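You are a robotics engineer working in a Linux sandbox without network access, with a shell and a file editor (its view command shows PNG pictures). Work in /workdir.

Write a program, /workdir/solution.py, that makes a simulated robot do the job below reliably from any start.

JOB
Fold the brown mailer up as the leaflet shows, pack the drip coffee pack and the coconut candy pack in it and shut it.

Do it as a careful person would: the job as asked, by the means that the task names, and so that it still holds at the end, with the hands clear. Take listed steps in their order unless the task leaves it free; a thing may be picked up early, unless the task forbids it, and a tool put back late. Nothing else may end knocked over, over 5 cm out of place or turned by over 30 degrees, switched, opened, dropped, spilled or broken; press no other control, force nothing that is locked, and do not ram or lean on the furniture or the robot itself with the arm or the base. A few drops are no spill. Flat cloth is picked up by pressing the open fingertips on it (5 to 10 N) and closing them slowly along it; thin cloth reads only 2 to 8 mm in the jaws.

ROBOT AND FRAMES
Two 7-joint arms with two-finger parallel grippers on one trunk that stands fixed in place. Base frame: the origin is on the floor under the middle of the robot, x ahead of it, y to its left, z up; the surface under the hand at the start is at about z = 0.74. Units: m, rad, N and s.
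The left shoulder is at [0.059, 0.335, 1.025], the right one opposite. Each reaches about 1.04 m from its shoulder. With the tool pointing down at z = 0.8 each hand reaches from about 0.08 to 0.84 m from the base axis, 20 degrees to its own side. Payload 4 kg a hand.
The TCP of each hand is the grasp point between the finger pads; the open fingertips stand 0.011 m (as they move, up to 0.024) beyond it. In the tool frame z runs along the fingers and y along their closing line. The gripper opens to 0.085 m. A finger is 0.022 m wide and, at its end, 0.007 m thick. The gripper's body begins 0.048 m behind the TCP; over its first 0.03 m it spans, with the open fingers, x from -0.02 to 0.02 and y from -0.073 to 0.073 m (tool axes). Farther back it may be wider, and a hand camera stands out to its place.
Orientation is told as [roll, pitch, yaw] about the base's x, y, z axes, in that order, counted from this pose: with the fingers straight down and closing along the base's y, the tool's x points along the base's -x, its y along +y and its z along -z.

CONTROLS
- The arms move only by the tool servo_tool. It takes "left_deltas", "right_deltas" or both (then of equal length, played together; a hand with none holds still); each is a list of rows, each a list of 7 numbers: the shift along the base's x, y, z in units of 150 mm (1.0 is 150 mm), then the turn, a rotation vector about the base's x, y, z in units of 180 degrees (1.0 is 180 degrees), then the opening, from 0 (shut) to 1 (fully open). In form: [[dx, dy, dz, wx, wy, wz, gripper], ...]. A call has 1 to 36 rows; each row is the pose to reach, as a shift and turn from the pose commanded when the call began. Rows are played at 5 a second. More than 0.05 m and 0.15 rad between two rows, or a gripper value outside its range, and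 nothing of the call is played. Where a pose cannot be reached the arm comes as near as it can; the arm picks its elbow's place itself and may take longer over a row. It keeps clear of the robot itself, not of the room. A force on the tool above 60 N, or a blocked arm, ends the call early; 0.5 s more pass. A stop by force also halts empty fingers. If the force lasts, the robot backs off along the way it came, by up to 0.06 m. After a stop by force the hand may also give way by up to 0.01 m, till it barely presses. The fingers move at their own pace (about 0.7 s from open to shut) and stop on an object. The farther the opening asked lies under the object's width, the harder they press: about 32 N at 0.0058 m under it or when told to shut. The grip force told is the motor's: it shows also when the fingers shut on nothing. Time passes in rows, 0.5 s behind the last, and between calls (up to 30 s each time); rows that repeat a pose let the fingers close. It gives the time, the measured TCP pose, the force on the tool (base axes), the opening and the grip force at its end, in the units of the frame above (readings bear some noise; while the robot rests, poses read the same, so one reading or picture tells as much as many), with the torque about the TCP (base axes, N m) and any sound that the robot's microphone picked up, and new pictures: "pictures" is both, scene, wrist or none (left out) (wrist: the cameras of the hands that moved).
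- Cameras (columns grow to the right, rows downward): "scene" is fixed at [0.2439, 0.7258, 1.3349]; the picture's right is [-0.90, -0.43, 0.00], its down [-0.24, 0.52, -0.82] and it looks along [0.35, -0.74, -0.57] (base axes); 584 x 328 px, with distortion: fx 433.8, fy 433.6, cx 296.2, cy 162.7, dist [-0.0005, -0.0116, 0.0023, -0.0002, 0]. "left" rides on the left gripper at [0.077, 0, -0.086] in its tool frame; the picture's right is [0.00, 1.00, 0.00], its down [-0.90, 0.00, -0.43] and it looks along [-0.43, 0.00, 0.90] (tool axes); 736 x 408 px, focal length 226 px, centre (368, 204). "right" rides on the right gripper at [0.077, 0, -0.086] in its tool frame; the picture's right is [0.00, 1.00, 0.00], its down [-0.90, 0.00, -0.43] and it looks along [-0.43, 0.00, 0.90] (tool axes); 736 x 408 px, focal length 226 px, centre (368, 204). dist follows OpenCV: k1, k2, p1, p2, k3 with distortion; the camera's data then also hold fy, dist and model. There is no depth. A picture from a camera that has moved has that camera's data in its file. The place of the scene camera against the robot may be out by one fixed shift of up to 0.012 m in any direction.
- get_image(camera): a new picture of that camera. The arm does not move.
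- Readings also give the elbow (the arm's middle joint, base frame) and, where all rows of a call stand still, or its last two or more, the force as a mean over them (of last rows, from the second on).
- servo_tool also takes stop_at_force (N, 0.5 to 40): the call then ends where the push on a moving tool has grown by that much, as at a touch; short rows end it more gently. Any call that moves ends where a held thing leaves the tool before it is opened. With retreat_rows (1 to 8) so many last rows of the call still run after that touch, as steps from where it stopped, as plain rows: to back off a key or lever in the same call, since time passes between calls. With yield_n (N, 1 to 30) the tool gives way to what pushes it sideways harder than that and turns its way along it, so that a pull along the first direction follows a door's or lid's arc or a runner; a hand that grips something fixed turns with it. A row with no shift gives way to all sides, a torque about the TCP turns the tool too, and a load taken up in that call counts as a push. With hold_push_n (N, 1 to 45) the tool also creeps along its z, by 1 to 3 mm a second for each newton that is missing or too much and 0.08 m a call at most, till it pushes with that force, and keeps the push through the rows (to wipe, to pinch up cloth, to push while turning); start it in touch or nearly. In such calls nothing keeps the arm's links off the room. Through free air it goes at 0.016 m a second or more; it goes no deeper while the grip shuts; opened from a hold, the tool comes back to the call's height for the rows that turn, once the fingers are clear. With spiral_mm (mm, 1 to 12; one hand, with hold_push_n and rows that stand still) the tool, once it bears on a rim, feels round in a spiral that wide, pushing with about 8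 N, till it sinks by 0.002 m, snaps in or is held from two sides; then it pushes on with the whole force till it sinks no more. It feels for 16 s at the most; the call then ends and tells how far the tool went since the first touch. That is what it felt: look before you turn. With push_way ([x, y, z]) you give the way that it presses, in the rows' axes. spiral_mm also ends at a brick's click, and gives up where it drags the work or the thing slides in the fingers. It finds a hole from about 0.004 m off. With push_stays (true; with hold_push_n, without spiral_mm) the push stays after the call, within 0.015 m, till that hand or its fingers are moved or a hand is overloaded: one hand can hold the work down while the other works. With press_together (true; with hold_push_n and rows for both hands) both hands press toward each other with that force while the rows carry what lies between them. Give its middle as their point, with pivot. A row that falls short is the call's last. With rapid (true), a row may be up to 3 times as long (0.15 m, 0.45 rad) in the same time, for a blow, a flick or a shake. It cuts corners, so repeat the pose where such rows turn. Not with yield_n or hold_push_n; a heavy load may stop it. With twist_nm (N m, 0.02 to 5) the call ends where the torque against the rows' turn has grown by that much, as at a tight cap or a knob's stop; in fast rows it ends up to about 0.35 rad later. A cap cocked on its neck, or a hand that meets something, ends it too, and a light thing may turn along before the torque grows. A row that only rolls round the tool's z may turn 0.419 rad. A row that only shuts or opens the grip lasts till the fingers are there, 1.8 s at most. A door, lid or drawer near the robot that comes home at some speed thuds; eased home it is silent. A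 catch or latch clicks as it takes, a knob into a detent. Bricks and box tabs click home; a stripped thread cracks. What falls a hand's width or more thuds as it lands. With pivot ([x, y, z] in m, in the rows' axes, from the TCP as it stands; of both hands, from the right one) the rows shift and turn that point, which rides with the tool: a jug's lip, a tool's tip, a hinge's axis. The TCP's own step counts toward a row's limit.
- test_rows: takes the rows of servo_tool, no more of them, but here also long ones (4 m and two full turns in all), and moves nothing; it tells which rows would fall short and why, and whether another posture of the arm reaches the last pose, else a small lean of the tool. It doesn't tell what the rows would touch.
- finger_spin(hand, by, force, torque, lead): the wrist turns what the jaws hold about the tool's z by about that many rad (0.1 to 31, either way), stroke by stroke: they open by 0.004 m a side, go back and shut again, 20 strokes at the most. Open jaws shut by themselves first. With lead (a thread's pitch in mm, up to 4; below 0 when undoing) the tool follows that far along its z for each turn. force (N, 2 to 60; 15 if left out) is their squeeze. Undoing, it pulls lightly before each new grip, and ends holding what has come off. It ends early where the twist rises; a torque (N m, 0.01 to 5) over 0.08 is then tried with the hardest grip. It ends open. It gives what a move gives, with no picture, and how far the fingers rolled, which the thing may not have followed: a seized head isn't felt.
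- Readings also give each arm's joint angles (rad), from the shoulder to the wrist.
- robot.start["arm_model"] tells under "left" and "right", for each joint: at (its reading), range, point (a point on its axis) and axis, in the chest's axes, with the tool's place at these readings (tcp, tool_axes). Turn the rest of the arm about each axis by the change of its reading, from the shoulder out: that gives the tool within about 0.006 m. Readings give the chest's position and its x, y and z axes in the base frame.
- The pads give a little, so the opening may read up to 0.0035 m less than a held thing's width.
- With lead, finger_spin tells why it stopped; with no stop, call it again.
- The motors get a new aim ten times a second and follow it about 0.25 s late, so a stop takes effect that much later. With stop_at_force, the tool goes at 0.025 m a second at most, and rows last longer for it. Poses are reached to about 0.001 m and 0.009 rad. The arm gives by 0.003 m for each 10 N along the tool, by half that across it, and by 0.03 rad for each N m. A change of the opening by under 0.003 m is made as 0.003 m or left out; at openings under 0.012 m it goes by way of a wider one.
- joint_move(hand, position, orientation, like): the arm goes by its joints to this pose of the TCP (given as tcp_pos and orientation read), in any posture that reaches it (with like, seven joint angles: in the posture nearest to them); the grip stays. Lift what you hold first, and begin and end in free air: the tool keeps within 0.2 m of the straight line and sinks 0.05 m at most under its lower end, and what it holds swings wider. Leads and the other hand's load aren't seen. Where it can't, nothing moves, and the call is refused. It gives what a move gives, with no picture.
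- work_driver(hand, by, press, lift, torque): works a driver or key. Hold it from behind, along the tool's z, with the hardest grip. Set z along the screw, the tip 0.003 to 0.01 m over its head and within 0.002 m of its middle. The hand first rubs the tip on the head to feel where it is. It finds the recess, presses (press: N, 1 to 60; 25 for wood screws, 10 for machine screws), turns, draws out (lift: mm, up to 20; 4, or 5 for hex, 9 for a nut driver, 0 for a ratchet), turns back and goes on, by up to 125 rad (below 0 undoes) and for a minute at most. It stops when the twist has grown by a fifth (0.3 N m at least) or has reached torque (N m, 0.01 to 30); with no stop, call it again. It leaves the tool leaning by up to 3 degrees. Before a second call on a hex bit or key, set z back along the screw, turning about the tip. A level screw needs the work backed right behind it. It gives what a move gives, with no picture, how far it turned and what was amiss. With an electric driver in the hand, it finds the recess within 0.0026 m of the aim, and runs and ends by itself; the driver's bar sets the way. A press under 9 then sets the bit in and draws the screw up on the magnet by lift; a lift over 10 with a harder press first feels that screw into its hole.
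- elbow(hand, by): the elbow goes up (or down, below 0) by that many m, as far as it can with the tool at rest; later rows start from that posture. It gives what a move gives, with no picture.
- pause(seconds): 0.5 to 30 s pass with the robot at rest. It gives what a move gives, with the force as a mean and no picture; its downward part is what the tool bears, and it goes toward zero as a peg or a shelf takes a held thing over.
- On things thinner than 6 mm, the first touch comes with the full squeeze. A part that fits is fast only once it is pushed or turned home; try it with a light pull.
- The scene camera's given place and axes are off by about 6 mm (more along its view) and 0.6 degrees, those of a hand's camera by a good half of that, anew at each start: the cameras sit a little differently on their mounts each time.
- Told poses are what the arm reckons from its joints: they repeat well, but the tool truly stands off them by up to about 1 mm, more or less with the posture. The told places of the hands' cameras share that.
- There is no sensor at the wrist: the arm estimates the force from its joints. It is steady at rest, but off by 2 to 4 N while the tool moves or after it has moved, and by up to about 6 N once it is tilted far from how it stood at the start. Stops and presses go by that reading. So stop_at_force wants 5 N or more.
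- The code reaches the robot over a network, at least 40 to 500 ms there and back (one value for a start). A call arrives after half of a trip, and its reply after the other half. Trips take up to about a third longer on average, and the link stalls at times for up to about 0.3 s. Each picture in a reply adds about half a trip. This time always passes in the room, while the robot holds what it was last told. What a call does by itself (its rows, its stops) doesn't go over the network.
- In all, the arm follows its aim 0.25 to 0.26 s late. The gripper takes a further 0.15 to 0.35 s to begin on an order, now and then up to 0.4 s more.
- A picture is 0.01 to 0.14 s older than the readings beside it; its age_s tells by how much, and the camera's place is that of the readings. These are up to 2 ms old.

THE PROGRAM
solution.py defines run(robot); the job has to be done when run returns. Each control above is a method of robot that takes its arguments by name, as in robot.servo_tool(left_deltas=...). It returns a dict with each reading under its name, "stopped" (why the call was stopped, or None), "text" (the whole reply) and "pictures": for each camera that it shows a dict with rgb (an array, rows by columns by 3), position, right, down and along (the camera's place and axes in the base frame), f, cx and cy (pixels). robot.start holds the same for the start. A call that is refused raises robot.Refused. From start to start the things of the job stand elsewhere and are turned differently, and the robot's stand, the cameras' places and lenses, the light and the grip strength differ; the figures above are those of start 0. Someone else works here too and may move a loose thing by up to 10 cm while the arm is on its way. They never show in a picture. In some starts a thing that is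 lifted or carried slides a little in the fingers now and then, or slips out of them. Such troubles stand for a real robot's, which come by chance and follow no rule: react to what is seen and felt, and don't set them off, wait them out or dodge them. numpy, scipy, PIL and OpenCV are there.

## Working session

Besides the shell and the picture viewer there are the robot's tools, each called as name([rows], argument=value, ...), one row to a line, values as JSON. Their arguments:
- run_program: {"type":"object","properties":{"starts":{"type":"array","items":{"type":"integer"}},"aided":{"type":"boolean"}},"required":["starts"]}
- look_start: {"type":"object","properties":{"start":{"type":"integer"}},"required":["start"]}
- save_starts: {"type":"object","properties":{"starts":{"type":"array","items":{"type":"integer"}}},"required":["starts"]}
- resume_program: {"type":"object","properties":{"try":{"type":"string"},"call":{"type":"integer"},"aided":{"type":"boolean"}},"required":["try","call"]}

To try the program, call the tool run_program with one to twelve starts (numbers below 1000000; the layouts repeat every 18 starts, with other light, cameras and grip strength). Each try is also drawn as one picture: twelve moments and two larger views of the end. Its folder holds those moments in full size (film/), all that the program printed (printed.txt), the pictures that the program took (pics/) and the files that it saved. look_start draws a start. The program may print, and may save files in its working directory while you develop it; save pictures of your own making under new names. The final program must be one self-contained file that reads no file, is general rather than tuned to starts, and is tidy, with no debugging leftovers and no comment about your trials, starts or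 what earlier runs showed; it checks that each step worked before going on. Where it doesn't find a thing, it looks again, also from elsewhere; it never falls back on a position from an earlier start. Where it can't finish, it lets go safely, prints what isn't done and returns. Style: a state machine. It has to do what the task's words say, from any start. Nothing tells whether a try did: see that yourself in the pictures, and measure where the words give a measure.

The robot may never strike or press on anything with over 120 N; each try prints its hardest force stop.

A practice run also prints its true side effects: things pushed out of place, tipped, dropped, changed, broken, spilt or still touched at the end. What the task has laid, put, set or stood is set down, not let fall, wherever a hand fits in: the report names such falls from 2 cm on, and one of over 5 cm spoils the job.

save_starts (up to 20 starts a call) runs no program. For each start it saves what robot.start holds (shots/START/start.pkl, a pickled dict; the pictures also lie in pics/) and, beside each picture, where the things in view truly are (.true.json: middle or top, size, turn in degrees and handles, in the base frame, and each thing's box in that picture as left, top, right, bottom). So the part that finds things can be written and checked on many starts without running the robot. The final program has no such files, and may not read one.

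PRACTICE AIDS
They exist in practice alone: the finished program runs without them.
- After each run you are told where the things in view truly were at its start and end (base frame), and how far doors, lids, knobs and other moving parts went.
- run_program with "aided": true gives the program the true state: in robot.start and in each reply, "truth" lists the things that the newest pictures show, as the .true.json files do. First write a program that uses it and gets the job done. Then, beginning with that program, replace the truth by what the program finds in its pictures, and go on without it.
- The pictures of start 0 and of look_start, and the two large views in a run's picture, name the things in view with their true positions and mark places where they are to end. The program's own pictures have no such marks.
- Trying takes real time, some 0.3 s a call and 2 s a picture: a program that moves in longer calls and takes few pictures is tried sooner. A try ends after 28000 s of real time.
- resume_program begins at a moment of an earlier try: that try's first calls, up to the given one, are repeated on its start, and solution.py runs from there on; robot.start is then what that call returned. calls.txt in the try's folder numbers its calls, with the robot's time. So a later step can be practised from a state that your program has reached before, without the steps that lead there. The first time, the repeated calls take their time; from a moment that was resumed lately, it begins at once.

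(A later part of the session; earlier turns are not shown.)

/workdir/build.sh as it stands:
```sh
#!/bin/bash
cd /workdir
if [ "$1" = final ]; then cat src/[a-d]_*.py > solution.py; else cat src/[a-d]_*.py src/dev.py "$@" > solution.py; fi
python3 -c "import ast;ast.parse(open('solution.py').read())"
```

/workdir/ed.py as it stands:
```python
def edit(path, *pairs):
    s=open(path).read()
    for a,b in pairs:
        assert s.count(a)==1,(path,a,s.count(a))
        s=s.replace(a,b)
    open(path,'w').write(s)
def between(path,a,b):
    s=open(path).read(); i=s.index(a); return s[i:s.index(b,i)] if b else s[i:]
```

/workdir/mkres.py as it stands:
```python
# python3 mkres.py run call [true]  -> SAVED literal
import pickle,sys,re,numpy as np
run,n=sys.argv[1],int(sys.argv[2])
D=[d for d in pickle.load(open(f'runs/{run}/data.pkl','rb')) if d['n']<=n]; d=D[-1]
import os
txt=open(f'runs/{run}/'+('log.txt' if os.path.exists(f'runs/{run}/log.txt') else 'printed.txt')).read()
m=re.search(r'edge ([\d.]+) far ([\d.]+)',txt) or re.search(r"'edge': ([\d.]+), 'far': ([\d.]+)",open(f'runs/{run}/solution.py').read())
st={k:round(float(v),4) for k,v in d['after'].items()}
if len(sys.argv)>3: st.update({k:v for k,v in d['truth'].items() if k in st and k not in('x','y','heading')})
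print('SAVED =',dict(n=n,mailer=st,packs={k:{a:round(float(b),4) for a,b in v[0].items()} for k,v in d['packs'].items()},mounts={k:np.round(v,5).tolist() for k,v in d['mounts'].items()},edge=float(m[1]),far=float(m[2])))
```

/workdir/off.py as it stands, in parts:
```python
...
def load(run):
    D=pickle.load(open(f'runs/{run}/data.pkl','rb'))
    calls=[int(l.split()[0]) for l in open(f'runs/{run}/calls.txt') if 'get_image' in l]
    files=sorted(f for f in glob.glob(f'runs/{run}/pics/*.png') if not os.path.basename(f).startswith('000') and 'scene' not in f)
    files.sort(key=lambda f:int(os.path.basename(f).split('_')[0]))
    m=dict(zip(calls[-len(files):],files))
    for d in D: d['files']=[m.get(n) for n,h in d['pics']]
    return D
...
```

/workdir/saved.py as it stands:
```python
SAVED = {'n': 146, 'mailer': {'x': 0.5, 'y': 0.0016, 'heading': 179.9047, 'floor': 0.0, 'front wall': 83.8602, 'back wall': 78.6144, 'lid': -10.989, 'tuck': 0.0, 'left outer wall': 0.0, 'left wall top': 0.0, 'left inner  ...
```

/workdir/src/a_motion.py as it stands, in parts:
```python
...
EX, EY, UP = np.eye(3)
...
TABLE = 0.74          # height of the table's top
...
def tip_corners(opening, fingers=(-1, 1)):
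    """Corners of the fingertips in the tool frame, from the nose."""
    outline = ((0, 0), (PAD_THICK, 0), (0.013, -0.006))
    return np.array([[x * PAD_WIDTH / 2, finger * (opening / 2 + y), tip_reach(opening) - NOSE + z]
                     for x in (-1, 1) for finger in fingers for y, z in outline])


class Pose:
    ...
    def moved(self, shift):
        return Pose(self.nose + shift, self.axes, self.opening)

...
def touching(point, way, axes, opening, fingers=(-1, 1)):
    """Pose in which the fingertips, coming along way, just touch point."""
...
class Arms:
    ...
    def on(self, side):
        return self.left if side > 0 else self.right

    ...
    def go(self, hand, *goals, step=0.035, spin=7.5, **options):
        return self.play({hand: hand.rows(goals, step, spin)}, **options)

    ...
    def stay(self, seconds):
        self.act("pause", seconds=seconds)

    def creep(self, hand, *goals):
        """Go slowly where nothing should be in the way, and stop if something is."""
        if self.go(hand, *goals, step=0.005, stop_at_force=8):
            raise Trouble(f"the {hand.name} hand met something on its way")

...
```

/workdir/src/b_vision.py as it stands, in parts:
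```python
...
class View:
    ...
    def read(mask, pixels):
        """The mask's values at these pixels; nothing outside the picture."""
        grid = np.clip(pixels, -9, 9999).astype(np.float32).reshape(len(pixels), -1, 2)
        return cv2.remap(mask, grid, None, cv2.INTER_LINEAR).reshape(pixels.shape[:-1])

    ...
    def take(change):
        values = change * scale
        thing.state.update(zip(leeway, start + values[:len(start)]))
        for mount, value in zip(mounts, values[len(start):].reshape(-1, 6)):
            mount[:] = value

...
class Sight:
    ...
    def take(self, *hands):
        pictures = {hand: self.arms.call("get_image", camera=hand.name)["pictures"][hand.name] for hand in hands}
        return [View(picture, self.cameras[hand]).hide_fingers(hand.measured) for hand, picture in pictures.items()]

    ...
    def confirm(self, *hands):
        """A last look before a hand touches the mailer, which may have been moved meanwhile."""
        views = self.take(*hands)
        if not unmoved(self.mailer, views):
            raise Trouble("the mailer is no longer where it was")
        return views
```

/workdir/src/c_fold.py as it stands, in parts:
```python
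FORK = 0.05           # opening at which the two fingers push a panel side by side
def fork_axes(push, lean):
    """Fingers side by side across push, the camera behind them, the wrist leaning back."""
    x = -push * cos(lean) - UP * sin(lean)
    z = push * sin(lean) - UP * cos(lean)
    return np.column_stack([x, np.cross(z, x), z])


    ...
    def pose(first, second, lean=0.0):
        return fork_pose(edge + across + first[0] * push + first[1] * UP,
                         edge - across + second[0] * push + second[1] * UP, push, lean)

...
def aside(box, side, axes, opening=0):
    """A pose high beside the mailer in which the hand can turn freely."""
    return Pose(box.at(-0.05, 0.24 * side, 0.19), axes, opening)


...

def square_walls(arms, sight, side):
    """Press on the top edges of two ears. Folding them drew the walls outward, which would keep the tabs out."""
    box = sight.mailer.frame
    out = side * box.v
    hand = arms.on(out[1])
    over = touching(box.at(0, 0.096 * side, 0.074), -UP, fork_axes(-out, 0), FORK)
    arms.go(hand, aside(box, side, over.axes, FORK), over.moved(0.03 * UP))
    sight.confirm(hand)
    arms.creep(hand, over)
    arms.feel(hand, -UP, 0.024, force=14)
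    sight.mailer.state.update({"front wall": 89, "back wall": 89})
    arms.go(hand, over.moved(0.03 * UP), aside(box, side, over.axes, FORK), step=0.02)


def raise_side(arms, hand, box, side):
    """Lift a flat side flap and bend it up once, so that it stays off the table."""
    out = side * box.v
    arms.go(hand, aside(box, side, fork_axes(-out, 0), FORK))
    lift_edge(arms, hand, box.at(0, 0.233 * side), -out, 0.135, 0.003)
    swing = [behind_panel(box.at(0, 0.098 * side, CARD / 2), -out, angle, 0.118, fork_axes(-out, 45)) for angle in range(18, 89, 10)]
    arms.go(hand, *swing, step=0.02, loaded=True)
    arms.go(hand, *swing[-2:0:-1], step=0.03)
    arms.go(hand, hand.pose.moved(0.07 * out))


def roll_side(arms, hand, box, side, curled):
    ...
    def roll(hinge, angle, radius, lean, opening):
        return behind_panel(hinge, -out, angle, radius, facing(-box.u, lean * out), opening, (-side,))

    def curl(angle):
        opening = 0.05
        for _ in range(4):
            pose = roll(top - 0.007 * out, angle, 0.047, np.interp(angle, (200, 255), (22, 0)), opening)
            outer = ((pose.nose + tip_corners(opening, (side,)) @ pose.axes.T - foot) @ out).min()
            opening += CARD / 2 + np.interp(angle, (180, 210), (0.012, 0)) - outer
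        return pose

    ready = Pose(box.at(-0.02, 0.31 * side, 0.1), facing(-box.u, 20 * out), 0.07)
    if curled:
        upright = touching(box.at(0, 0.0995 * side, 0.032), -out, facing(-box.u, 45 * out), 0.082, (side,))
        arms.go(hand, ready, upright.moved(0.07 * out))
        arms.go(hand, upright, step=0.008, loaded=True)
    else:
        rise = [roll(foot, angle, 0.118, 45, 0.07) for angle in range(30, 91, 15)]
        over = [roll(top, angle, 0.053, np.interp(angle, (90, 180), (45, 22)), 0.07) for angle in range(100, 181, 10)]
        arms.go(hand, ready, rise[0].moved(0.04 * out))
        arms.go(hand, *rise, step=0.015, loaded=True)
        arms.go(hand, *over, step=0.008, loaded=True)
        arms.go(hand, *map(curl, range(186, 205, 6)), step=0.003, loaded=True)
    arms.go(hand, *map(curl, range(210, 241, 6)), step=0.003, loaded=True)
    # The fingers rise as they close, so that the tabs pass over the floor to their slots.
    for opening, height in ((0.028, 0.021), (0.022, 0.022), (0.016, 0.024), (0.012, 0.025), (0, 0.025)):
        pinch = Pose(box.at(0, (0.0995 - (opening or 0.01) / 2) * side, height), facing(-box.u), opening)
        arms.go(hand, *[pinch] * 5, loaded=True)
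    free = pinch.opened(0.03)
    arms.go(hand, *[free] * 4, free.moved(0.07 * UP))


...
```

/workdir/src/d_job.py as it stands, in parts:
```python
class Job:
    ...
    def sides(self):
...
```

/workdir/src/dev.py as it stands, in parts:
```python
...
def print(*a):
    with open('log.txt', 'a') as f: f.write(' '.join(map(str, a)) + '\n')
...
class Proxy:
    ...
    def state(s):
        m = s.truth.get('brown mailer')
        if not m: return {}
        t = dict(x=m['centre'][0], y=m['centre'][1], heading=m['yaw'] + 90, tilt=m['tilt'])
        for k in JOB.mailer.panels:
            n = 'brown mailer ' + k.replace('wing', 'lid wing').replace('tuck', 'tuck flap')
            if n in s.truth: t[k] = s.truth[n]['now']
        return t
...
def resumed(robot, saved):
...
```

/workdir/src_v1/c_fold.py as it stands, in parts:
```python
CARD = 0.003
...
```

resume_program(try="049_start34", call=146, aided=true)

```text
start 34: the program ran to its end; ended at 628 s after 79 calls; force stops 0; side effects: none; picture: runs/050_start34/film.png
truly, at the start (base frame, m): brown mailer middle [0.575, -0.009, 0.741], turned 70.0 degrees; drip coffee pack middle [0.733, 0.358, 0.749], turned -51.0 degrees; brown mailer inside top [0.571, -0.008, 0.743], turned 70.0 degrees; coconut candy pack middle [0.686, -0.232, 0.749], turned 130.0 degrees; brown mailer right lid wing middle [0.438, 0.158, 0.741], turned to 0.0 degrees (shut 90.0, open 0.0); brown mailer right back ear middle [0.53, 0.137, 0.741], turned to 0.0 degrees (shut 90.0, open 0.0); brown mailer right inner wall middle [0.643, 0.178, 0.741], turned to 0.0 degrees (shut 90.0, open 0.0); brown mailer right wall top middle [0.631, 0.146, 0.741], turned to 0.0 degrees (shut 90.0, open 0.0);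 brown mailer right outer wall middle [0.619, 0.113, 0.741], turned to 0.0 degrees (shut 90.0, open 0.0); brown mailer lid middle [0.402, 0.053, 0.741], turned to -0.0 degrees (shut 90.0, open 0.0); brown mailer left back ear middle [0.447, -0.093, 0.741], turned to 0.0 degrees (shut 90.0, open 0.0); brown mailer back wall middle [0.488, 0.022, 0.741], turned to -0.0 degrees (shut 90.0, open 0.0); brown mailer left wall top middle [0.519, -0.164, 0.741], turned to 0.0 degrees (shut 90.0, open 0.0); brown mailer left inner wall middle [0.508, -0.196, 0.741], turned to 0.0 degrees (shut 90.0, open 0.0); brown mailer left outer wall middle [0.531, -0.131, 0.741], turned to 0.0 degrees (shut 90.0, open 0.0); brown mailer tuck flap middle [0.319, 0.083, 0.741], turned to -0.0 degrees (shut 90.0, open 0.0)
truly, at the end (base frame, m): brown mailer middle [0.5, 0.004, 0.741], turned 90.0 degrees; drip coffee pack middle [0.733, 0.358, 0.749], turned -51.0 degrees; brown mailer inside top [0.496, 0.004, 0.743], turned 90.0 degrees; coconut candy pack middle [0.708, -0.249, 0.749], turned 130.0 degrees; brown mailer left lid wing middle [0.424, -0.107, 0.864], turned to 0.1 degrees (shut 90.0, open 0.0); brown mailer tuck flap middle [0.403, 0.003, 0.948], turned to -0.8 degrees (shut 90.0, open 0.0); brown mailer right lid wing middle [0.422, 0.114, 0.864], turned to 0.1 degrees (shut 90.0, open 0.0); brown mailer left inner wall middle [0.501, -0.107, 0.807], turned to 67.6 degrees (shut 90.0, open 0.0); brown mailer lid middle [0.423, 0.003, 0.863], turned to -11.3 degrees (shut 90.0, open 0.0); brown mailer left wall top middle [0.501, -0.136, 0.792], turned to 41.9 degrees (shut 90.0, open 0.0); brown mailer left back ear middle [0.466, -0.093, 0.772], turned to 87.2 degrees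 (shut 90.0, open 0.0); brown mailer left outer wall middle [0.501, -0.115, 0.765], turned to 48.8 degrees (shut 90.0, open 0.0); brown mailer left front ear middle [0.534, -0.092, 0.771], turned to 87.7 degrees (shut 90.0, open 0.0); brown mailer right inner wall middle [0.498, 0.203, 0.742], turned to -0.0 degrees (shut 90.0, open 0.0); brown mailer right back ear middle [0.464, 0.1, 0.772], turned to 86.3 degrees (shut 90.0, open 0.0); brown mailer right wall top middle [0.499, 0.169, 0.742], turned to -0.0 degrees (shut 90.0, open 0.0)
truly, parts that move: brown mailer right lid wing turns from 90 (shut) to 0 (open) degrees: 0 at the start, 0 to 0.1 on the way, 0.1 at the end; brown mailer right back ear turns from 90 (shut) to 0 (open) degrees: 0 at the start, -49.5 to 149.5 on the way, 86.3 at the end; brown mailer right inner wall turns from 90 (shut) to 0 (open) degrees: 0 at the start, 0 to 0 on the way, -0 at the end; brown mailer right wall top turns from 90 (shut) to 0 (open) degrees: 0 at the start, 0 to 0 on the way, -0 at the end; brown mailer right outer wall turns from 90 (shut) to 0 (open) degrees: 0 at the start, 0 to 3.2 on the way, 0 at the end; brown mailer lid turns from 90 (shut) to 0 (open) degrees: -0 at the start, -25.5 to 9.7 on the way, -11.3 at the end; brown mailer left back ear turns from 90 (shut) to 0 (open) degrees: 0 at the start, -49.5 to 149.5 on the way, 87.2 at the end; brown mailer back wall turns from 90 (shut) to 0 (open) degrees: -0 at the start, -0 to 152.2 on the way, 88.6 at the end
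```

```bash
cd /workdir; cut -c1-190 runs/050_start34/log.txt; echo; ls runs/041_start11 runs/040_start11 | head -30
```

```text
#147 square_wal:1205 l[0.5, -97.5, 101.9] o50.5 F[1, 1, 0] F=85 B=79 lid=-12 Lfe=88 Lbe=87 Rfe=87 Rbe=87 @0.501,0.001,180
#149 creep:251 l[0.6, -97.0, 71.7] o50.5 F[1, 1, 1]
#150 square_wal:1208 l[-0.4, -96.3, 51.4] o51.9 F[0, 0, 6] F=92 B=88
#151 square_wal:1210 l[-47.9, -241.4, 186.3] o49.6 F[2, 0, 0]
#152 hold_floor:1158 l[-20.7, -61.1, 117.7] o0.0 F[2, -2, 0] B=87
#154 creep:251 l[-11.1, -20.6, 14.7] o0.0 F[1, -1, -1]
#155 press_down:997 l[-11.8, -20.0, 6.4] o0.0 F[1, -1, 1]
#156 press_down:1002 l[-11.8, -19.9, 5.9] o0.0 F[5, -4, 21]
#158 raise_side:1216 r[-48.0, 239.7, 189.9] o49.9 F[-2, -1, 0]
#159 lift_edge:1019 r[2.4, 250.7, 2.4] o49.9 F[0, -2, 1]
#160 lift_edge:1020 r[2.4, 250.3, -3.1] o49.9 F[-2, -1, 1]
#161 lift_edge:1023 r[2.2, 252.1, -2.5] o49.9 F[0, -2, 1]
#162 lift_edge:1024 r[2.5, 245.9, -2.8] o49.6 F[-1, -1, 2]
#163 lift_edge:1041 r[0.8, 224.1, 21.6] o49.9 F[-2, 0, -1] Lo=10 Lt=7 Li=7
#164 raise_side:1219 r[0.8, 107.9, 109.0] o49.9 F[-1, 0, 1] Lo=83 Lfe=89 Lbe=89
#165 raise_side:1220 r[0.9, 205.3, 42.2] o49.9 F[-2, -1, 1] Lo=38 Lt=1 Li=1 Lfe=88 Lbe=87
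#166 raise_side:1221 r[1.1, 275.3, 42.2] o49.9 F[-2, -1, 0]
#167 roll_side:1249 r[0.2, 266.1, 18.0] o71.3 F[-2, 2, 6]
#168 roll_side:1250 r[2.2, 121.9, 78.2] o69.9 F[-2, 0, 0] Lo=87 Lt=4 Li=4 Lfe=90 Lbe=89
#169 roll_side:1251 r[2.0, 73.6, 44.7] o70.8 F[-2, 1, 3] Lo=90 Lt=68 Li=24
#170 roll_side:1252 r[2.2, 71.0, 31.1] o58.0 F[-1, -1, 3] Lt=72 Li=42
#171 roll_side:1253 r[2.2, 83.8, 19.8] o33.9 F[-3, -1, 0] Lo=88 Li=78
#172 roll_side:1257 r[2.0, 86.0, 20.2] o29.3 F[0, 2, -1] Lo=89 Lt=74 Li=82
#173 roll_side:1257 r[1.1, 89.1, 21.9] o22.3 F[0, 2, 1] Lt=72 Li=91
#174 roll_side:1257 r[1.1, 92.1, 22.6] o16.5 F[-1, 2, -2] Lt=71 Li=100
#175 roll_side:1257 r[1.2, 94.2, 24.7] o11.9 F[0, 2, 0] F=91 Lt=67 Li=109
#176 roll_side:1257 r[0.9, 95.5, 24.7] o9.3 F[-1, 3, -1] Lo=90 Li=112
#177 roll_side:1259 r[1.0, 94.0, 95.1] o30.4 F[-1, -2, 1] Lo=52 Lt=42 Li=64 Lfe=88 Lbe=87
#178 fold_side:1273 r[0.9, 93.1, 74.9] o0.0 F[0, 0, 2] Lt=43 Li=67
#179 fold_side:1274 r[1.0, 93.7, 66.4] o0.0 F[-2, -1, 4] Lo=50 Lt=47 Li=74
#180 fold_side:1276 r[1.5, 94.1, 94.7] o0.0 F[0, -2, 1] Lt=42 Li=64
#181 fold_side:1273 r[-28.4, 93.7, 74.1] o0.0 F[-1, -1, 1] Lt=44 Li=68
#182 fold_side:1274 r[-28.6, 94.1, 66.2] o0.0 F[-2, -1, 3] Lo=49 Lt=47 Li=74
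#183 fold_side:1276 r[-29.5, 93.2, 94.9] o0.0 F[-1, -1, 0] Lt=42 Li=64
#184 fold_side:1273 r[31.1, 93.2, 74.5] o0.0 F[-2, -1, 0] Lt=44 Li=68
#185 fold_side:1274 r[32.0, 93.8, 66.4] o0.0 F[0, 1, 4] Lt=47 Li=74
#186 fold_side:1276 r[29.9, 92.9, 95.2] o0.0 F[-1, -1, 1] Lt=42 Li=64
#187 fold_side:1279 r[-48.1, 240.3, 189.0] o0.0 F[-1, -1, 1]
#188 let_go:1173 l[-47.5, -239.0, 177.2] o0.0 F[2, 0, 1]
#189 look_in:693 l[19.1, -236.5, 291.0] o0.0 F[2, -1, 1] r[19.0, 145.0, 289.7] o0.0 F[-2, -1, 0]
[sides look] #191 t=543 (0.499,0.002,180) err -1.6,-0.1,-0.1 [454  46]
#192 square_wal:1205 l[1.3, -95.2, 100.2] o49.9 F[2, 1, 0]
#194 creep:251 l[1.5, -96.1, 70.3] o49.9 F[0, 0, 1]
#195 square_wal:1208 l[-2.4, -95.8, 53.7] o51.6 F[-1, -2, 12] F=92 B=92
#196 square_wal:1210 l[-46.6, -240.3, 182.6] o49.9 F[1, 0, 0] @0.499,0.002,180
#197 hold_floor:1158 l[-23.5, -60.2, 117.1] o0.0 F[1, -1, 1] B=89
#199 creep:251 l[-12.9, -19.9, 16.2] o0.0 F[0, 0, 0]
#200 press_down:997 l[-13.0, -20.0, 6.4] o0.0 F[0, -1, 2] F=91
#201 press_down:1002 l[-12.9, -19.9, 5.9] o0.0 F[5, -4, 22]
#203 roll_side:1244 r[0.3, 132.5, 52.8] o82.4 F[-2, -1, 0]
#204 roll_side:1245 r[-0.6, 62.8, 52.8] o82.9 F[-3, 2, 0] Lo=87 Lfe=89 Lbe=89
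#205 roll_side:1253 r[1.2, 84.3, 22.6] o32.5 F[0, 0, 4] Lt=60 Li=92
#206 roll_side:1257 r[1.3, 86.8, 21.1] o26.7 F[-1, 0, 3] Lo=89 Lt=60 Li=98
#207 roll_side:1257 r[1.4, 90.0, 21.5] o20.3 F[1, -1, 1] Lt=62 Li=104
#208 roll_side:1257 r[1.0, 92.3, 23.2] o14.8 F[-1, -1, 1] Lt=63 Li=109
#209 roll_side:1257 r[1.2, 94.0, 24.1] o11.6 F[-1, -2, 0] Lt=64 Li=113
#210 roll_side:1257 r[0.9, 95.2, 24.9] o9.3 F[-2, -4, 0] Li=115
#211 roll_side:1259 r[1.4, 96.2, 95.5] o29.9 F[-2, -1, 1] Lo=52 Lt=42 Li=68 Lfe=88 Lbe=87
#212 fold_side:1273 r[0.5, 95.8, 74.5] o0.0 F[-1, -1, 2]
#213 fold_side:1274 r[1.0, 95.0, 65.8] o0.0 F[-2, -1, 2] Lo=51 Lt=45 Li=75
#214 fold_side:1276 r[0.5, 95.9, 94.2] o0.0 F[-1, -1, 2] Lt=42 Li=68
#215 fold_side:1273 r[-29.5, 95.7, 74.6] o0.0 F[-1, -1, 2]
#216 fold_side:1274 r[-29.7, 95.6, 65.6] o0.0 F[-1, 0, 3] Lo=49 Lt=45 Li=75
#217 fold_side:1276 r[-28.9, 95.7, 94.2] o0.0 F[0, 0, 0] Lt=42 Li=68
#218 fold_side:1273 r[30.5, 96.0, 74.9] o0.0 F[0, -1, 0] Li=69
#219 fold_side:1274 r[30.8, 95.2, 66.0] o0.0 F[-1, 0, 3] Lt=45 Li=75
#220 fold_side:1276 r[30.4, 96.1, 94.4] o0.0 F[0, 0, 0] Lt=42 Li=68
#221 fold_side:1279 r[-49.0, 241.3, 189.4] o0.0 F[0, 0, 1]
#222 let_go:1173 l[-48.5, -237.8, 178.8] o0.0 F[1, -1, 1] @0.5,0.004,180
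#223 look_in:693 l[18.7, -234.3, 290.2] o0.0 F[2, -1, 0] r[18.0, 147.1, 289.6] o0.0 F[-2, 0, 0]
[sides look] #225 t=627 (0.499,0.004,180) err -1.3,-0.4,0.2 [449  42]

runs/040_start11:
calls.txt
data.pkl
film
film.png
pics
printed.txt
solution.py

runs/041_start11:
calls.txt
data.pkl
film
film.png
pics
printed.txt
solution.py
```

```bash
cd /workdir && cut -c1-170 runs/041_start11/printed.txt | head -70; grep -h "ears look" runs/04[2-9]_*/log.txt | awk '{print}' | cut -c1-150 | awk 'NR%3==0' | head -30; grep -n "wall top turns" -o runs/*/printed.txt | head -2
```

```text
#155 square_wal:1367 r[-0.5, 96.3, 73.4] o50.4 F[-1, 1, 1] F=82 B=80 lid=-11 Lfe=88 Lbe=87 Rfe=88 Rbe=88 @0.517,0.0,180
#156 square_wal:1369 r[-0.1, 96.6, 65.3] o50.4 F[0, 0, 1]
#157 square_wal:1369 r[-0.3, 96.2, 63.2] o50.4 F[0, 0, 1]
#158 square_wal:1369 r[0.0, 96.8, 61.1] o50.4 F[-2, 2, 2]
#159 square_wal:1369 r[0.1, 96.7, 58.9] o50.4 F[-2, 1, 2]
#160 square_wal:1369 r[-0.4, 96.6, 58.3] o50.4 F[-2, 1, 4]
#161 square_wal:1369 r[-0.1, 96.4, 57.8] o50.4 F[-2, 2, 8]
#162 square_wal:1369 r[-0.4, 96.0, 56.6] o50.9 F[0, 1, 7] F=85 B=83
#163 square_wal:1370 r[0.5, 96.1, 102.9] o50.4 F[1, 2, 0] B=82
#164 run:1378 r[-49.9, 238.9, 189.3] o50.4 F[-2, 1, 2]
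#165 hold_floor:918 l[-21.6, -62.1, 118.5] o0.0 F[0, 0, -1]
#168 hold_floor:920 l[-10.3, -20.3, 15.7] o0.0 F[1, -1, 1]
#169 press_down:778 l[-11.0, -20.7, 7.3] o0.0 F[1, -1, 2]
#170 press_down:783 l[-11.1, -20.7, 6.8] o0.0 F[6, -3, 22]
#171 fold_side:961 r[-50.0, 239.8, 190.2] o50.4 F[-1, 1, 1]
#172 lift_edge:800 r[0.1, 251.9, 1.9] o50.4 F[1, 0, 2]
#173 lift_edge:801 r[0.4, 251.8, -2.9] o50.4 F[0, 1, 1]
#174 lift_edge:804 r[0.3, 251.7, -2.9] o50.4 F[-1, 1, 2]
#175 lift_edge:805 r[0.1, 244.6, -2.4] o50.4 F[-2, 4, -1]
#176 lift_edge:822 r[-0.5, 223.7, 20.2] o50.4 F[0, 2, 0] Lo=10 Lt=7 Li=6
#177 fold_side:965 r[0.4, 109.2, 109.7] o50.4 F[0, 4, 1] Lo=82
#178 fold_side:966 r[-0.0, 205.6, 42.3] o50.4 F[1, 1, 2] Lo=39 Lt=1 Li=1
#179 fold_side:968 r[-0.4, 276.3, 41.6] o50.4 F[1, 0, 1]
#180 fold_side:974 r[-1.8, 266.4, 17.4] o71.5 F[-2, 6, 6]
#181 fold_side:977 r[1.5, 121.5, 78.6] o70.4 F[0, 4, 0] Lo=87 Lt=4 Li=4 Lfe=89 Lbe=89
#182 fold_side:978 r[1.7, 86.3, 70.4] o70.4 F[1, 5, 1] Lo=91 Lt=38 Li=13 Lfe=93 Lbe=92
#183 fold_side:979 r[1.5, 73.2, 44.9] o70.7 F[-1, 2, 4] Lt=73 Li=18 Lbe=93
#184 fold_side:988 r[2.2, 73.3, 30.1] o52.0 F[0, 2, 6] B=84 Lt=89 Li=31 Lfe=90 Lbe=92
#185 fold_side:989 r[2.0, 83.0, 22.2] o32.3 F[-1, 3, 6] Lt=92 Li=57 Lbe=93
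#186 fold_side:992 r[2.3, 86.2, 19.9] o26.4 F[-2, 0, 2] B=85 Lt=94 Li=65 Lbe=92
#187 fold_side:992 r[1.5, 85.6, 20.5] o28.8 F[1, 1, -2] Lo=89 Li=62 Lbe=89
#188 fold_side:992 r[-0.1, 86.8, 22.5] o32.0 F[0, -1, 2] Lt=92
#189 fold_side:992 r[0.2, 88.4, 21.9] o22.7 F[-3, 2, 0] Lt=94 Li=68
#190 fold_side:992 r[0.6, 91.3, 23.5] o17.6 F[-2, 2, -3] Lt=79 Li=90
#191 fold_side:992 r[0.5, 94.3, 24.8] o10.4 F[-1, 1, 0] Li=100
#192 fold_side:992 r[0.7, 94.2, 24.9] o10.4 F[-1, 2, 0] Lt=80
  #193 heard click, click
#193 fold_side:992 r[0.8, 94.7, 24.9] o9.6 F[-1, 3, 1] F=87 B=87 Lo=90 Lt=81
#194 fold_side:994 r[1.7, 94.5, 95.3] o30.4 F[0, 1, -1] Li=98
#195 fold_side:996 r[1.5, 94.4, 74.8] o0.0 F[-1, 1, 2]
#196 fold_side:997 r[0.9, 93.7, 67.0] o0.0 F[0, 0, 3] F=88 B=88
#197 fold_side:998 r[-48.8, 240.2, 189.5] o0.0 F[0, 0, 2]
[ears look] #148 t=388 (0.500,0.002,180) err -1.1,-0.0,0.1 F=86/84 Rfe=87/87 Rbe=87/87 [518  36]
[ears look] #161 t=469 (0.517,0.001,180) err -1.1,0.3,0.5 F=85/82 B=84/83 Rfe=87/88 Rbe=87/87 [548  28]
[ears look] #158 t=426 (0.513,-0.002,180) err 0.9,0.2,0.2 F=86/83 Rfe=88/88 Rbe=87/87 [542  21]
[ears look] #147 t=371 (0.502,-0.001,179) err 0.2,1.4,-0.5 F=86/84 B=84/81 Rfe=87/87 Rbe=86/87 [531  32]
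[ears look] #157 t=435 (0.513,0.000,180) err 0.7,0.1,0.1 F=86/84 B=82/82 Rfe=88/88 Rbe=87/87 [539  22]
[ears look] #157 t=420 (0.559,0.001,180) err -1.0,-0.4,-0.1 F=84/82 B=82/83 Rfe=87/88 Rbe=88/87 ELBOW 1.04 [510  17]
[ears look] #160 t=432 (0.501,-0.003,180) err 0.9,-1.8,0.1 F=85/82 B=80/83 Rfe=89/88 Rbe=88/87 [532  25]
[ears look] #132 t=413 (0.501,-0.000,180) err 0.7,-0.2,-0.0 F=87/83 B=84/82 Rfe=89/87 Rbe=88/87 [523  28]
[ears look] #157 t=404 (0.560,-0.000,180) err -0.2,-0.5,0.1 F=85/84 B=81/82 Rfe=88/87 Rbe=88/87 [509  15]
[ears look] #161 t=440 (0.502,-0.002,180) err 0.6,-1.1,-0.1 F=86/84 B=82/82 Rfe=89/87 Rbe=89/87 [526  25]
[ears look] #122 t=394 (0.502,-0.002,180) err 0.3,-0.4,0.3 F=87/83 B=83/82 Rfe=89/87 Rbe=87/87 [547  18]
[ears look] #161 t=437 (0.501,0.001,180) err 0.1,-0.2,-0.2 F=86/83 B=82/81 Rfe=88/87 Rbe=87/87 [519  23]
[ears look] #147 t=460 (0.501,0.001,180) err 0.5,-0.3,0.0 F=85/85 B=82/80 Rfe=88/88 Rbe=86/87 [500  42]
[ears look] #146 t=438 (0.502,-0.000,180) err 0.6,-0.3,0.0 F=87/84 B=83/82 Rfe=88/87 Rbe=87/87 [528  19]
[ears look] #146 t=436 (0.502,-0.001,180) err 0.9,-0.1,0.1 F=86/84 B=83/81 Rfe=88/87 Rbe=87/86 [445  24]
[ears look] #159 t=434 (0.502,-0.001,180) err 1.7,0.1,0.2 F=85/83 Rfe=89/88 Rbe=86/87 [478  34]
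[ears look] #174 t=532 (0.512,0.001,180) err -0.3,0.0,0.4 F=85/84 B=85/83 Rfe=88/88 Rbe=88/87 [462   7]
[ears look] #134 t=402 (0.501,0.001,180) err -0.4,0.6,-0.1 F=86/85 B=81/80 Rfe=87/87 Rbe=87/86 [470  20]
[ears look] #144 t=418 (0.501,0.001,180) err -0.4,1.0,-0.0 F=85/85 B=81/80 Rfe=88/87 Rbe=87/86 [461  32]
[ears look] #146 t=429 (0.500,0.002,180) err -1.0,0.6,-0.1 F=86/84 Rfe=87/88 Rbe=87/86 [484  29]
[ears look] #156 t=430 (0.501,0.001,180) err 0.1,0.6,0.1 F=87/84 B=83/79 Rfe=87/87 Rbe=86/86 [439  19]
```

```bash
cd /workdir && cat > o4.py <<'E'
import pickle,glob,re
for r in sorted(glob.glob('runs/04[2-9]_*/data.pkl')):
    D=pickle.load(open(r,'rb')); log=open(r.replace('data.pkl','log.txt')).read()
    out=[]; seen=False
    for i,d in enumerate(D):
        t=d['truth']
        if not t or t.get('right back ear',0)<70: continue
        if d['kind']=='confirm' and t['left outer wall']<20: out.append(f"#{d['n']} F{t['front wall']:.1f} B{t['back wall']:.1f}")
    ff=[d['truth']['front wall'] for d in D if d['truth'] and d['truth'].get('front wall',0)>70][:1]
    bb=[d['truth']['back wall'] for d in D if d['truth'] and d['truth'].get('back wall',0)>70][:1]
    print(r[5:-9],ff,bb,out[-3:],re.findall(r'#(\d+) heard (click.*)',log))
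E
python3 o4.py
```

```text
042_start1 [91.4] [91.3] ['#151 F85.7 B81.3', '#157 F91.9 B87.6'] [('182', 'click, click'), ('216', 'click, click')]
042_start11 [90.5] [91.9] ['#164 F82.8 B82.6', '#170 F91.3 B90.5'] [('193', 'click, click'), ('231', 'click, click')]
042_start2 [91.3] [91.4] ['#161 F84.2 B82.0', '#167 F92.0 B90.4'] [('192', 'click, click'), ('226', 'click, click')]
042_start3 [91.6] [90.0] ['#150 F84.5 B81.1', '#156 F92.0 B88.6'] [('183', 'click, click'), ('218', 'click, click')]
043_start2 [90.8] [89.9] ['#159 F84.6 B81.4', '#164 F91.6 B89.7', '#168 F90.6 B89.7'] [('190', 'click, click'), ('224', 'click, click')]
043_start4 [] [] [] []
043_start5 [89.4] [88.6] ['#159 F83.4 B81.7', '#164 F90.1 B89.1', '#168 F90.0 B89.1'] [('187', 'click, click'), ('221', 'click, click')]
043_start6 [90.4] [90.1] ['#162 F82.7 B83.6', '#167 F90.9 B90.0', '#171 F90.9 B90.0'] [('193', 'click, click'), ('227', 'click, click')]
047_start4 [92.4] [90.8] ['#134 F84.4 B82.4', '#139 F92.0 B89.7', '#143 F90.5 B89.7'] [('165', 'click, click'), ('199', 'click, click')]
047_start5 [90.2] [89.9] ['#159 F85.2 B82.0', '#164 F91.0 B89.1', '#168 F90.9 B89.1'] [('188', 'click, click'), ('226', 'click, click')]
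047_start6 [90.1] [90.7] ['#163 F85.2 B81.9', '#168 F90.9 B89.1', '#172 F90.6 B89.1'] [('194', 'click, click'), ('228', 'click, click')]
048_start14 [90.6] [90.2] ['#124 F84.2 B82.4', '#129 F91.4 B89.7', '#133 F90.8 B89.7'] [('156', 'click, click'), ('190', 'click, click')]
048_start25 [90.8] [89.8] ['#163 F84.4 B81.6', '#168 F91.7 B89.3', '#172 F90.7 B89.3'] [('194', 'click, click'), ('228', 'click, click')]
048_start26 [90.5] [90.0] ['#149 F85.4 B80.6', '#154 F91.3 B88.3', '#158 F90.8 B88.3'] [('180', 'click, click'), ('214', 'click, click')]
048_start27 [92.1] [90.4] ['#148 F84.8 B82.0', '#153 F92.0 B88.6', '#157 F90.5 B88.6'] [('179', 'click, click'), ('213', 'click, click')]
049_start18 [91.2] [88.9] ['#148 F85.1 B81.5', '#153 F91.9 B89.1', '#157 F89.8 B89.1'] [('179', 'click, click'), ('213', 'click, click')]
049_start28 [90.3] [91.3] ['#161 F84.1 B83.5', '#166 F91.1 B90.4', '#170 F90.0 B90.4'] [('192', 'click, click'), ('226', 'click, click')]
049_start30 [91.3] [91.0] ['#176 F84.3 B82.8', '#181 F91.6 B90.1', '#185 F91.6 B90.1'] [('207', 'click, click'), ('241', 'click, click')]
049_start31 [91.1] [89.3] ['#136 F85.5 B80.0', '#141 F91.9 B87.5', '#145 F90.5 B87.5'] [('167', 'click, click'), ('201', 'click, click')]
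049_start33 [91.4] [89.7] ['#146 F85.7 B79.7', '#151 F91.9 B87.4', '#155 F90.1 B87.4'] [('173', 'click, click'), ('212', 'click, click')]
049_start34 [91.4] [88.9] ['#148 F85.1 B78.6', '#153 F92.0 B86.9', '#157 F92.0 B86.8'] []
049_start35 [91.1] [88.5] ['#158 F84.9 B78.9', '#163 F91.9 B85.8', '#167 F90.6 B85.8'] [('189', 'click, click'), ('226', 'click, click')]
```

```bash
cd /workdir
cat > t3.py <<'E'
def run(robot):
    global TRACE
    job = resumed(robot, SAVED); job.step = 'sides'; arms, sight = job.arms, job.sight
    box = sight.mailer.frame; side = -1; out = side * box.v; hand = arms.on(out[1])
    at = lambda w: touching(box.at(0, 0.096 * side, w), -UP, fork_axes(-out, 0), FORK)
    arms.go(hand, aside(box, side, at(0).axes, FORK), at(0.104)); arms.creep(hand, at(0.074))
    def show(tag):
        sight.take(hand); t = arms.robot.state(); print(tag, f"z={(hand.measured.nose[2]-TABLE)*1000:.1f} Fz={hand.force[2]:.0f} F={t['front wall']:.1f} B={t['back wall']:.1f} ears {t['right front ear']:.0f} {t['right back ear']:.0f}")
    try:
        for w in (0.061, 0.060, 0.059, 0.058, 0.057, 0.056):
            arms.go(hand, at(w), step=0.003, loaded=True); show(f'press {w}')
            arms.go(hand, at(0.07), step=0.005); show('   up')
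    except Trouble as t: print('TROUBLE', t)
E
./build.sh saved.py t3.py
```

```text
(no output)
```

resume_program(try="049_start34", call=146, aided=true)

```text
start 34: the program ran to its end; ended at 461 s after 26 calls; force stops 0; side effects: none; picture: runs/051_start34/film.png
truly, at the start (base frame, m): brown mailer middle [0.575, -0.009, 0.741], turned 70.0 degrees; drip coffee pack middle [0.733, 0.358, 0.749], turned -51.0 degrees; brown mailer inside top [0.571, -0.008, 0.743], turned 70.0 degrees; coconut candy pack middle [0.686, -0.232, 0.749], turned 130.0 degrees; brown mailer right lid wing middle [0.438, 0.158, 0.741], turned to 0.0 degrees (shut 90.0, open 0.0); brown mailer right back ear middle [0.53, 0.137, 0.741], turned to 0.0 degrees (shut 90.0, open 0.0); brown mailer right inner wall middle [0.643, 0.178, 0.741], turned to 0.0 degrees (shut 90.0, open 0.0); brown mailer right wall top middle [0.631, 0.146, 0.741], turned to 0.0 degrees (shut 90.0, open 0.0); brown mailer right outer wall middle [0.619, 0.113, 0.741], turned to 0.0 degrees (shut 90.0, open 0.0); brown mailer lid middle [0.402, 0.053, 0.741], turned to -0.0 degrees (shut 90.0, open 0.0); brown mailer left back ear middle [0.447, -0.093, 0.741], turned to 0.0 degrees (shut 90.0, open 0.0); brown mailer back wall middle [0.488, 0.022, 0.741], turned to -0.0 degrees (shut 90.0, open 0.0); brown mailer left wall top middle [0.519, -0.164, 0.741], turned to 0.0 degrees (shut 90.0, open 0.0); brown mailer left inner wall middle [0.508, -0.196, 0.741], turned to 0.0 degrees (shut 90.0, open 0.0); brown mailer left outer wall middle [0.531, -0.131, 0.741], turned to 0.0 degrees (shut 90.0, open 0.0); brown mailer tuck flap middle [0.319, 0.083, 0.741], turned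 to -0.0 degrees (shut 90.0, open 0.0)
truly, at the end (base frame, m): brown mailer middle [0.5, 0.001, 0.741], turned 90.0 degrees; drip coffee pack middle [0.733, 0.358, 0.749], turned -51.0 degrees; brown mailer inside top [0.496, 0.001, 0.743], turned 90.0 degrees; coconut candy pack middle [0.708, -0.249, 0.749], turned 130.0 degrees; brown mailer right front ear middle [0.536, 0.099, 0.774], turned to 84.7 degrees (shut 90.0, open 0.0); brown mailer right back ear middle [0.461, 0.098, 0.775], turned to 84.9 degrees (shut 90.0, open 0.0); brown mailer right outer wall middle [0.499, 0.131, 0.742], turned to 0.0 degrees (shut 90.0, open 0.0); brown mailer right lid wing middle [0.408, 0.111, 0.861], turned to 0.1 degrees (shut 90.0, open 0.0); brown mailer right wall top middle [0.499, 0.166, 0.742], turned to 0.0 degrees (shut 90.0, open 0.0); brown mailer front wall middle [0.564, 0.002, 0.773], turned to 85.8 degrees (shut 90.0, open 0.0); brown mailer back wall middle [0.434, 0.001, 0.773], turned to 81.6 degrees (shut 90.0, open 0.0); brown mailer lid middle [0.409, 0.001, 0.86], turned to -11.5 degrees (shut 90.0, open 0.0); brown mailer right inner wall middle [0.499, 0.2, 0.742], turned to -0.0 degrees (shut 90.0, open 0.0); brown mailer tuck flap middle [0.379, 0.001, 0.943], turned to -0.8 degrees (shut 90.0, open 0.0); brown mailer left front ear middle [0.537, -0.095, 0.774], turned to 87.7 degrees (shut 90.0, open 0.0); brown mailer left back ear middle [0.462, -0.095, 0.775], turned to 87.2 degrees (shut 90.0, open 0.0)
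truly, parts that move: brown mailer right lid wing turns from 90 (shut) to 0 (open) degrees: 0 at the start, 0 to 0.1 on the way, 0.1 at the end; brown mailer right back ear turns from 90 (shut) to 0 (open) degrees: 0 at the start, 0 to 86.6 on the way, 84.9 at the end; brown mailer right inner wall turns from 90 (shut) to 0 (open) degrees: 0 at the start, 0 to 0 on the way, -0 at the end; brown mailer right wall top turns from 90 (shut) to 0 (open) degrees: 0 at the start, 0 to 0 on the way, 0 at the end; brown mailer right outer wall turns from 90 (shut) to 0 (open) degrees: 0 at the start, 0 to 0 on the way, 0 at the end; brown mailer lid turns from 90 (shut) to 0 (open) degrees: -0 at the start, -11.5 to -0 on the way, -11.5 at the end; brown mailer left back ear turns from 90 (shut) to 0 (open) degrees: 0 at the start, 0 to 87.2 on the way, 87.2 at the end; brown mailer back wall turns from 90 (shut) to 0 (open) degrees: -0 at the start, -0 to 83.2 on the way, 81.6 at the end
```

```bash
cd /workdir && cat runs/051_start34/log.txt
```

```text
press 0.061 z=58.8 Fz=-1 F=85.1 B=78.6 ears 87 87
   up z=68.0 Fz=-1 F=85.1 B=78.6 ears 87 87
press 0.06 z=58.3 Fz=1 F=85.1 B=79.0 ears 87 87
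   up z=67.1 Fz=-0 F=85.1 B=79.1 ears 87 87
press 0.059 z=58.0 Fz=3 F=85.1 B=79.5 ears 87 87
   up z=67.3 Fz=-0 F=85.1 B=79.6 ears 87 86
press 0.058 z=57.5 Fz=4 F=85.2 B=80.8 ears 87 86
   up z=67.6 Fz=-1 F=85.2 B=80.8 ears 87 86
press 0.057 z=57.2 Fz=5 F=85.7 B=81.6 ears 87 86
   up z=67.5 Fz=-0 F=85.4 B=81.0 ears 87 86
press 0.056 z=56.3 Fz=6 F=86.8 B=83.2 ears 86 86
   up z=67.4 Fz=0 F=85.8 B=81.6 ears 85 85
```

```bash
cd /workdir && cat > t3.py <<'E'
def run(robot):
    global TRACE
    job = resumed(robot, SAVED); job.step = 'sides'; arms, sight = job.arms, job.sight
    box = sight.mailer.frame; side = -1; out = side * box.v; hand = arms.on(out[1])
    at = lambda w: touching(box.at(0, 0.096 * side, w), -UP, fork_axes(-out, 0), FORK)
    arms.go(hand, aside(box, side, at(0).axes, FORK), at(0.104)); arms.creep(hand, at(0.074))
    def show(tag):
        sight.take(hand); t = arms.robot.state(); print(tag, f"cmd={(hand.pose.nose[2]-TABLE)*1000:.1f} z={(hand.measured.nose[2]-TABLE)*1000:.1f} Fz={hand.force[2]:.0f} F={t['front wall']:.1f} B={t['back wall']:.1f} ears {t['right front ear']:.0f} {t['right back ear']:.0f}")
    try:
        for w in (0.058, 0.057, 0.056):
            low = at(w)
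            arms.go(hand, low, step=0.003, loaded=True); show(f'press {w}')
            for _ in range(3):
                arms.go(hand, hand.pose.moved(UP * (low.nose[2] - hand.measured.nose[2])), step=0.003, loaded=True); show('      more')
            arms.go(hand, at(0.07), step=0.005); show('   up')
    except Trouble as t: print('TROUBLE', t)
E
./build.sh saved.py t3.py
```

```text
(no output)
```

resume_program(try="049_start34", call=146, aided=true)

```text
start 34: the program ran to its end; ended at 464 s after 32 calls; force stops 0; side effects: none; picture: runs/052_start34/film.png
truly, at the start (base frame, m): brown mailer middle [0.575, -0.009, 0.741], turned 70.0 degrees; drip coffee pack middle [0.733, 0.358, 0.749], turned -51.0 degrees; brown mailer inside top [0.571, -0.008, 0.743], turned 70.0 degrees; coconut candy pack middle [0.686, -0.232, 0.749], turned 130.0 degrees; brown mailer right lid wing middle [0.438, 0.158, 0.741], turned to 0.0 degrees (shut 90.0, open 0.0); brown mailer right back ear middle [0.53, 0.137, 0.741], turned to 0.0 degrees (shut 90.0, open 0.0); brown mailer right inner wall middle [0.643, 0.178, 0.741], turned to 0.0 degrees (shut 90.0, open 0.0); brown mailer right wall top middle [0.631, 0.146, 0.741], turned to 0.0 degrees (shut 90.0, open 0.0); brown mailer right outer wall middle [0.619, 0.113, 0.741], turned to 0.0 degrees (shut 90.0, open 0.0); brown mailer lid middle [0.402, 0.053, 0.741], turned to -0.0 degrees (shut 90.0, open 0.0); brown mailer left back ear middle [0.447, -0.093, 0.741], turned to 0.0 degrees (shut 90.0, open 0.0); brown mailer back wall middle [0.488, 0.022, 0.741], turned to -0.0 degrees (shut 90.0, open 0.0); brown mailer left wall top middle [0.519, -0.164, 0.741], turned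 to 0.0 degrees (shut 90.0, open 0.0); brown mailer left inner wall middle [0.508, -0.196, 0.741], turned to 0.0 degrees (shut 90.0, open 0.0); brown mailer left outer wall middle [0.531, -0.131, 0.741], turned to 0.0 degrees (shut 90.0, open 0.0); brown mailer tuck flap middle [0.319, 0.083, 0.741], turned to -0.0 degrees (shut 90.0, open 0.0)
truly, at the end (base frame, m): brown mailer middle [0.501, 0.001, 0.741], turned 90.0 degrees; drip coffee pack middle [0.733, 0.358, 0.749], turned -51.0 degrees; brown mailer inside top [0.497, 0.001, 0.743], turned 90.0 degrees; coconut candy pack middle [0.708, -0.249, 0.749], turned 130.0 degrees; brown mailer right back ear middle [0.465, 0.098, 0.773], turned to 85.7 degrees (shut 90.0, open 0.0); brown mailer right front ear middle [0.534, 0.098, 0.772], turned to 85.7 degrees (shut 90.0, open 0.0); brown mailer right lid wing middle [0.42, 0.111, 0.863], turned to 0.1 degrees (shut 90.0, open 0.0); brown mailer right outer wall middle [0.5, 0.131, 0.742], turned to 0.0 degrees (shut 90.0, open 0.0); brown mailer right wall top middle [0.5, 0.166, 0.742], turned to 0.0 degrees (shut 90.0, open 0.0); brown mailer front wall middle [0.562, 0.001, 0.773], turned to 90.4 degrees (shut 90.0, open 0.0); brown mailer back wall middle [0.437, 0.001, 0.773], turned to 86.5 degrees (shut 90.0, open 0.0); brown mailer lid middle [0.42, 0.001, 0.862], turned to -11.4 degrees (shut 90.0, open 0.0); brown mailer right inner wall middle [0.5, 0.2, 0.742], turned to -0.0 degrees (shut 90.0, open 0.0); brown mailer tuck flap middle [0.397, 0.001, 0.947], turned to -0.8 degrees (shut 90.0, open 0.0); brown mailer left back ear middle [0.465, -0.095, 0.773], turned to 87.2 degrees (shut 90.0, open 0.0); brown mailer left front ear middle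 [0.534, -0.095, 0.772], turned to 87.7 degrees (shut 90.0, open 0.0)
truly, parts that move: brown mailer right lid wing turns from 90 (shut) to 0 (open) degrees: 0 at the start, 0 to 0.1 on the way, 0.1 at the end; brown mailer right back ear turns from 90 (shut) to 0 (open) degrees: 0 at the start, 0 to 87 on the way, 85.7 at the end; brown mailer right inner wall turns from 90 (shut) to 0 (open) degrees: 0 at the start, 0 to 0 on the way, -0 at the end; brown mailer right wall top turns from 90 (shut) to 0 (open) degrees: 0 at the start, 0 to 0 on the way, 0 at the end; brown mailer right outer wall turns from 90 (shut) to 0 (open) degrees: 0 at the start, 0 to 0 on the way, 0 at the end; brown mailer lid turns from 90 (shut) to 0 (open) degrees: -0 at the start, -11.5 to -0 on the way, -11.4 at the end; brown mailer left back ear turns from 90 (shut) to 0 (open) degrees: 0 at the start, 0 to 87.2 on the way, 87.2 at the end; brown mailer back wall turns from 90 (shut) to 0 (open) degrees: -0 at the start, -0 to 90.9 on the way, 86.5 at the end
```

```bash
cd /workdir && cat runs/052_start34/log.txt
```

```text
press 0.058 cmd=55.1 z=57.7 Fz=2 F=85.1 B=79.9 ears 87 87
      more cmd=52.6 z=56.3 Fz=5 F=86.8 B=81.8 ears 87 87
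      more cmd=51.4 z=54.9 Fz=4 F=88.7 B=84.0 ears 87 87
      more cmd=51.6 z=54.5 Fz=5 F=88.4 B=84.4 ears 87 87
   up cmd=67.5 z=68.0 Fz=-0 F=86.5 B=81.8 ears 87 87
press 0.057 cmd=54.1 z=57.1 Fz=4 F=86.5 B=83.3 ears 87 87
      more cmd=51.2 z=55.2 Fz=6 F=89.8 B=86.8 ears 87 87
      more cmd=50.1 z=53.3 Fz=5 F=91.5 B=88.1 ears 87 87
      more cmd=50.9 z=53.2 Fz=4 F=91.7 B=88.0 ears 87 87
   up cmd=67.1 z=67.1 Fz=-1 F=88.7 B=84.5 ears 86 86
press 0.056 cmd=53.1 z=56.7 Fz=6 F=89.2 B=86.4 ears 86 86
      more cmd=49.6 z=54.1 Fz=7 F=92.2 B=90.0 ears 87 87
      more cmd=48.6 z=53.5 Fz=8 F=92.2 B=90.9 ears 87 87
      more cmd=48.2 z=53.3 Fz=8 F=92.2 B=90.9 ears 87 87
   up cmd=67.2 z=67.4 Fz=-0 F=90.4 B=86.5 ears 86 86
```

```bash
cd /workdir && python3 - <<'E'
from ed import *
edit('src/c_fold.py',
(between('src/c_fold.py','def square_walls','def raise_side'),
'''def square_walls(arms, sight, side):
    """Press the top edges of two ears nearly level. Walls that lean out keep the tabs out; walls that lean in catch the flap."""
    box = sight.mailer.frame
    out = side * box.v
    hand = arms.on(out[1])
    over, low = (touching(box.at(0, 0.096 * side, height), -UP, fork_axes(-out, 0), FORK) for height in (0.074, 0.0568))
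    arms.go(hand, aside(box, side, over.axes, FORK), over.moved(0.03 * UP))
    sight.confirm(hand)
    arms.creep(hand, over)
    arms.go(hand, low, step=0.003, loaded=True)
    for _ in range(3):
        arms.go(hand, hand.pose.moved(UP * max(low.nose[2] - hand.measured.nose[2], -0.003)), loaded=True)
    sight.mailer.state.update({"front wall": 88, "back wall": 86})
    arms.go(hand, over.moved(0.03 * UP), aside(box, side, over.axes, FORK), step=0.02)


'''),
('''    def curl(angle):
        opening = 0.05
        for _ in range(4):
            pose = roll(top - 0.007 * out, angle, 0.047, np.interp(angle, (200, 255), (22, 0)), opening)
            outer = ((pose.nose + tip_corners(opening, (side,)) @ pose.axes.T - foot) @ out).min()
            opening += CARD / 2 + np.interp(angle, (180, 210), (0.012, 0)) - outer
        return pose
''','''    def curl(angle, radius=0.047):
        opening, lean = 0.05, np.interp(radius, (0.012, 0.047), (55, np.interp(angle, (200, 255), (22, 0))))
        for _ in range(8):
            pose = roll(top - 0.007 * out, angle, radius, lean, opening)
            outer = ((pose.nose + tip_corners(opening, (side,)) @ pose.axes.T - foot) @ out).min()
            opening += CARD / 2 + np.interp(angle, (180, 210), (0.012, 0)) - outer
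        return pose
'''),
('''        arms.go(hand, upright, step=0.008, loaded=True)
    else:''','''        arms.go(hand, upright, step=0.008, loaded=True)
        # Pressing close to the top bends the upper crease, which brings the tabs low enough.
        near = curl(210, 0.012)
        arms.go(hand, *[near.moved(0.012 * UP)] * 4, near, near.moved(-0.005 * UP), step=0.003, loaded=True)
        arms.stay(5)
        arms.go(hand, curl(225, 0.012), curl(234, 0.03), step=0.003, loaded=True)
    else:'''),
('''        arms.go(hand, *map(curl, range(186, 205, 6)), step=0.003, loaded=True)
    arms.go(hand, *map(curl, range(210, 241, 6)), step=0.003, loaded=True)
''','''        arms.go(hand, *map(curl, range(186, 205, 6)), step=0.003, loaded=True)
        arms.go(hand, *map(curl, range(210, 235, 6)), step=0.003, loaded=True)
    arms.go(hand, curl(240), step=0.003, loaded=True)
'''))
E
python3 mkres.py 049_start34 191 > saved.py && cat > t3.py <<'E'
def run(robot):
    global TRACE
    job = resumed(robot, SAVED); job.step = 'sides'; TRACE = True
    try:
        job.sides()
    except Trouble as t: print('TROUBLE', t)
E
./build.sh saved.py t3.py
```

```text
(no output)
```

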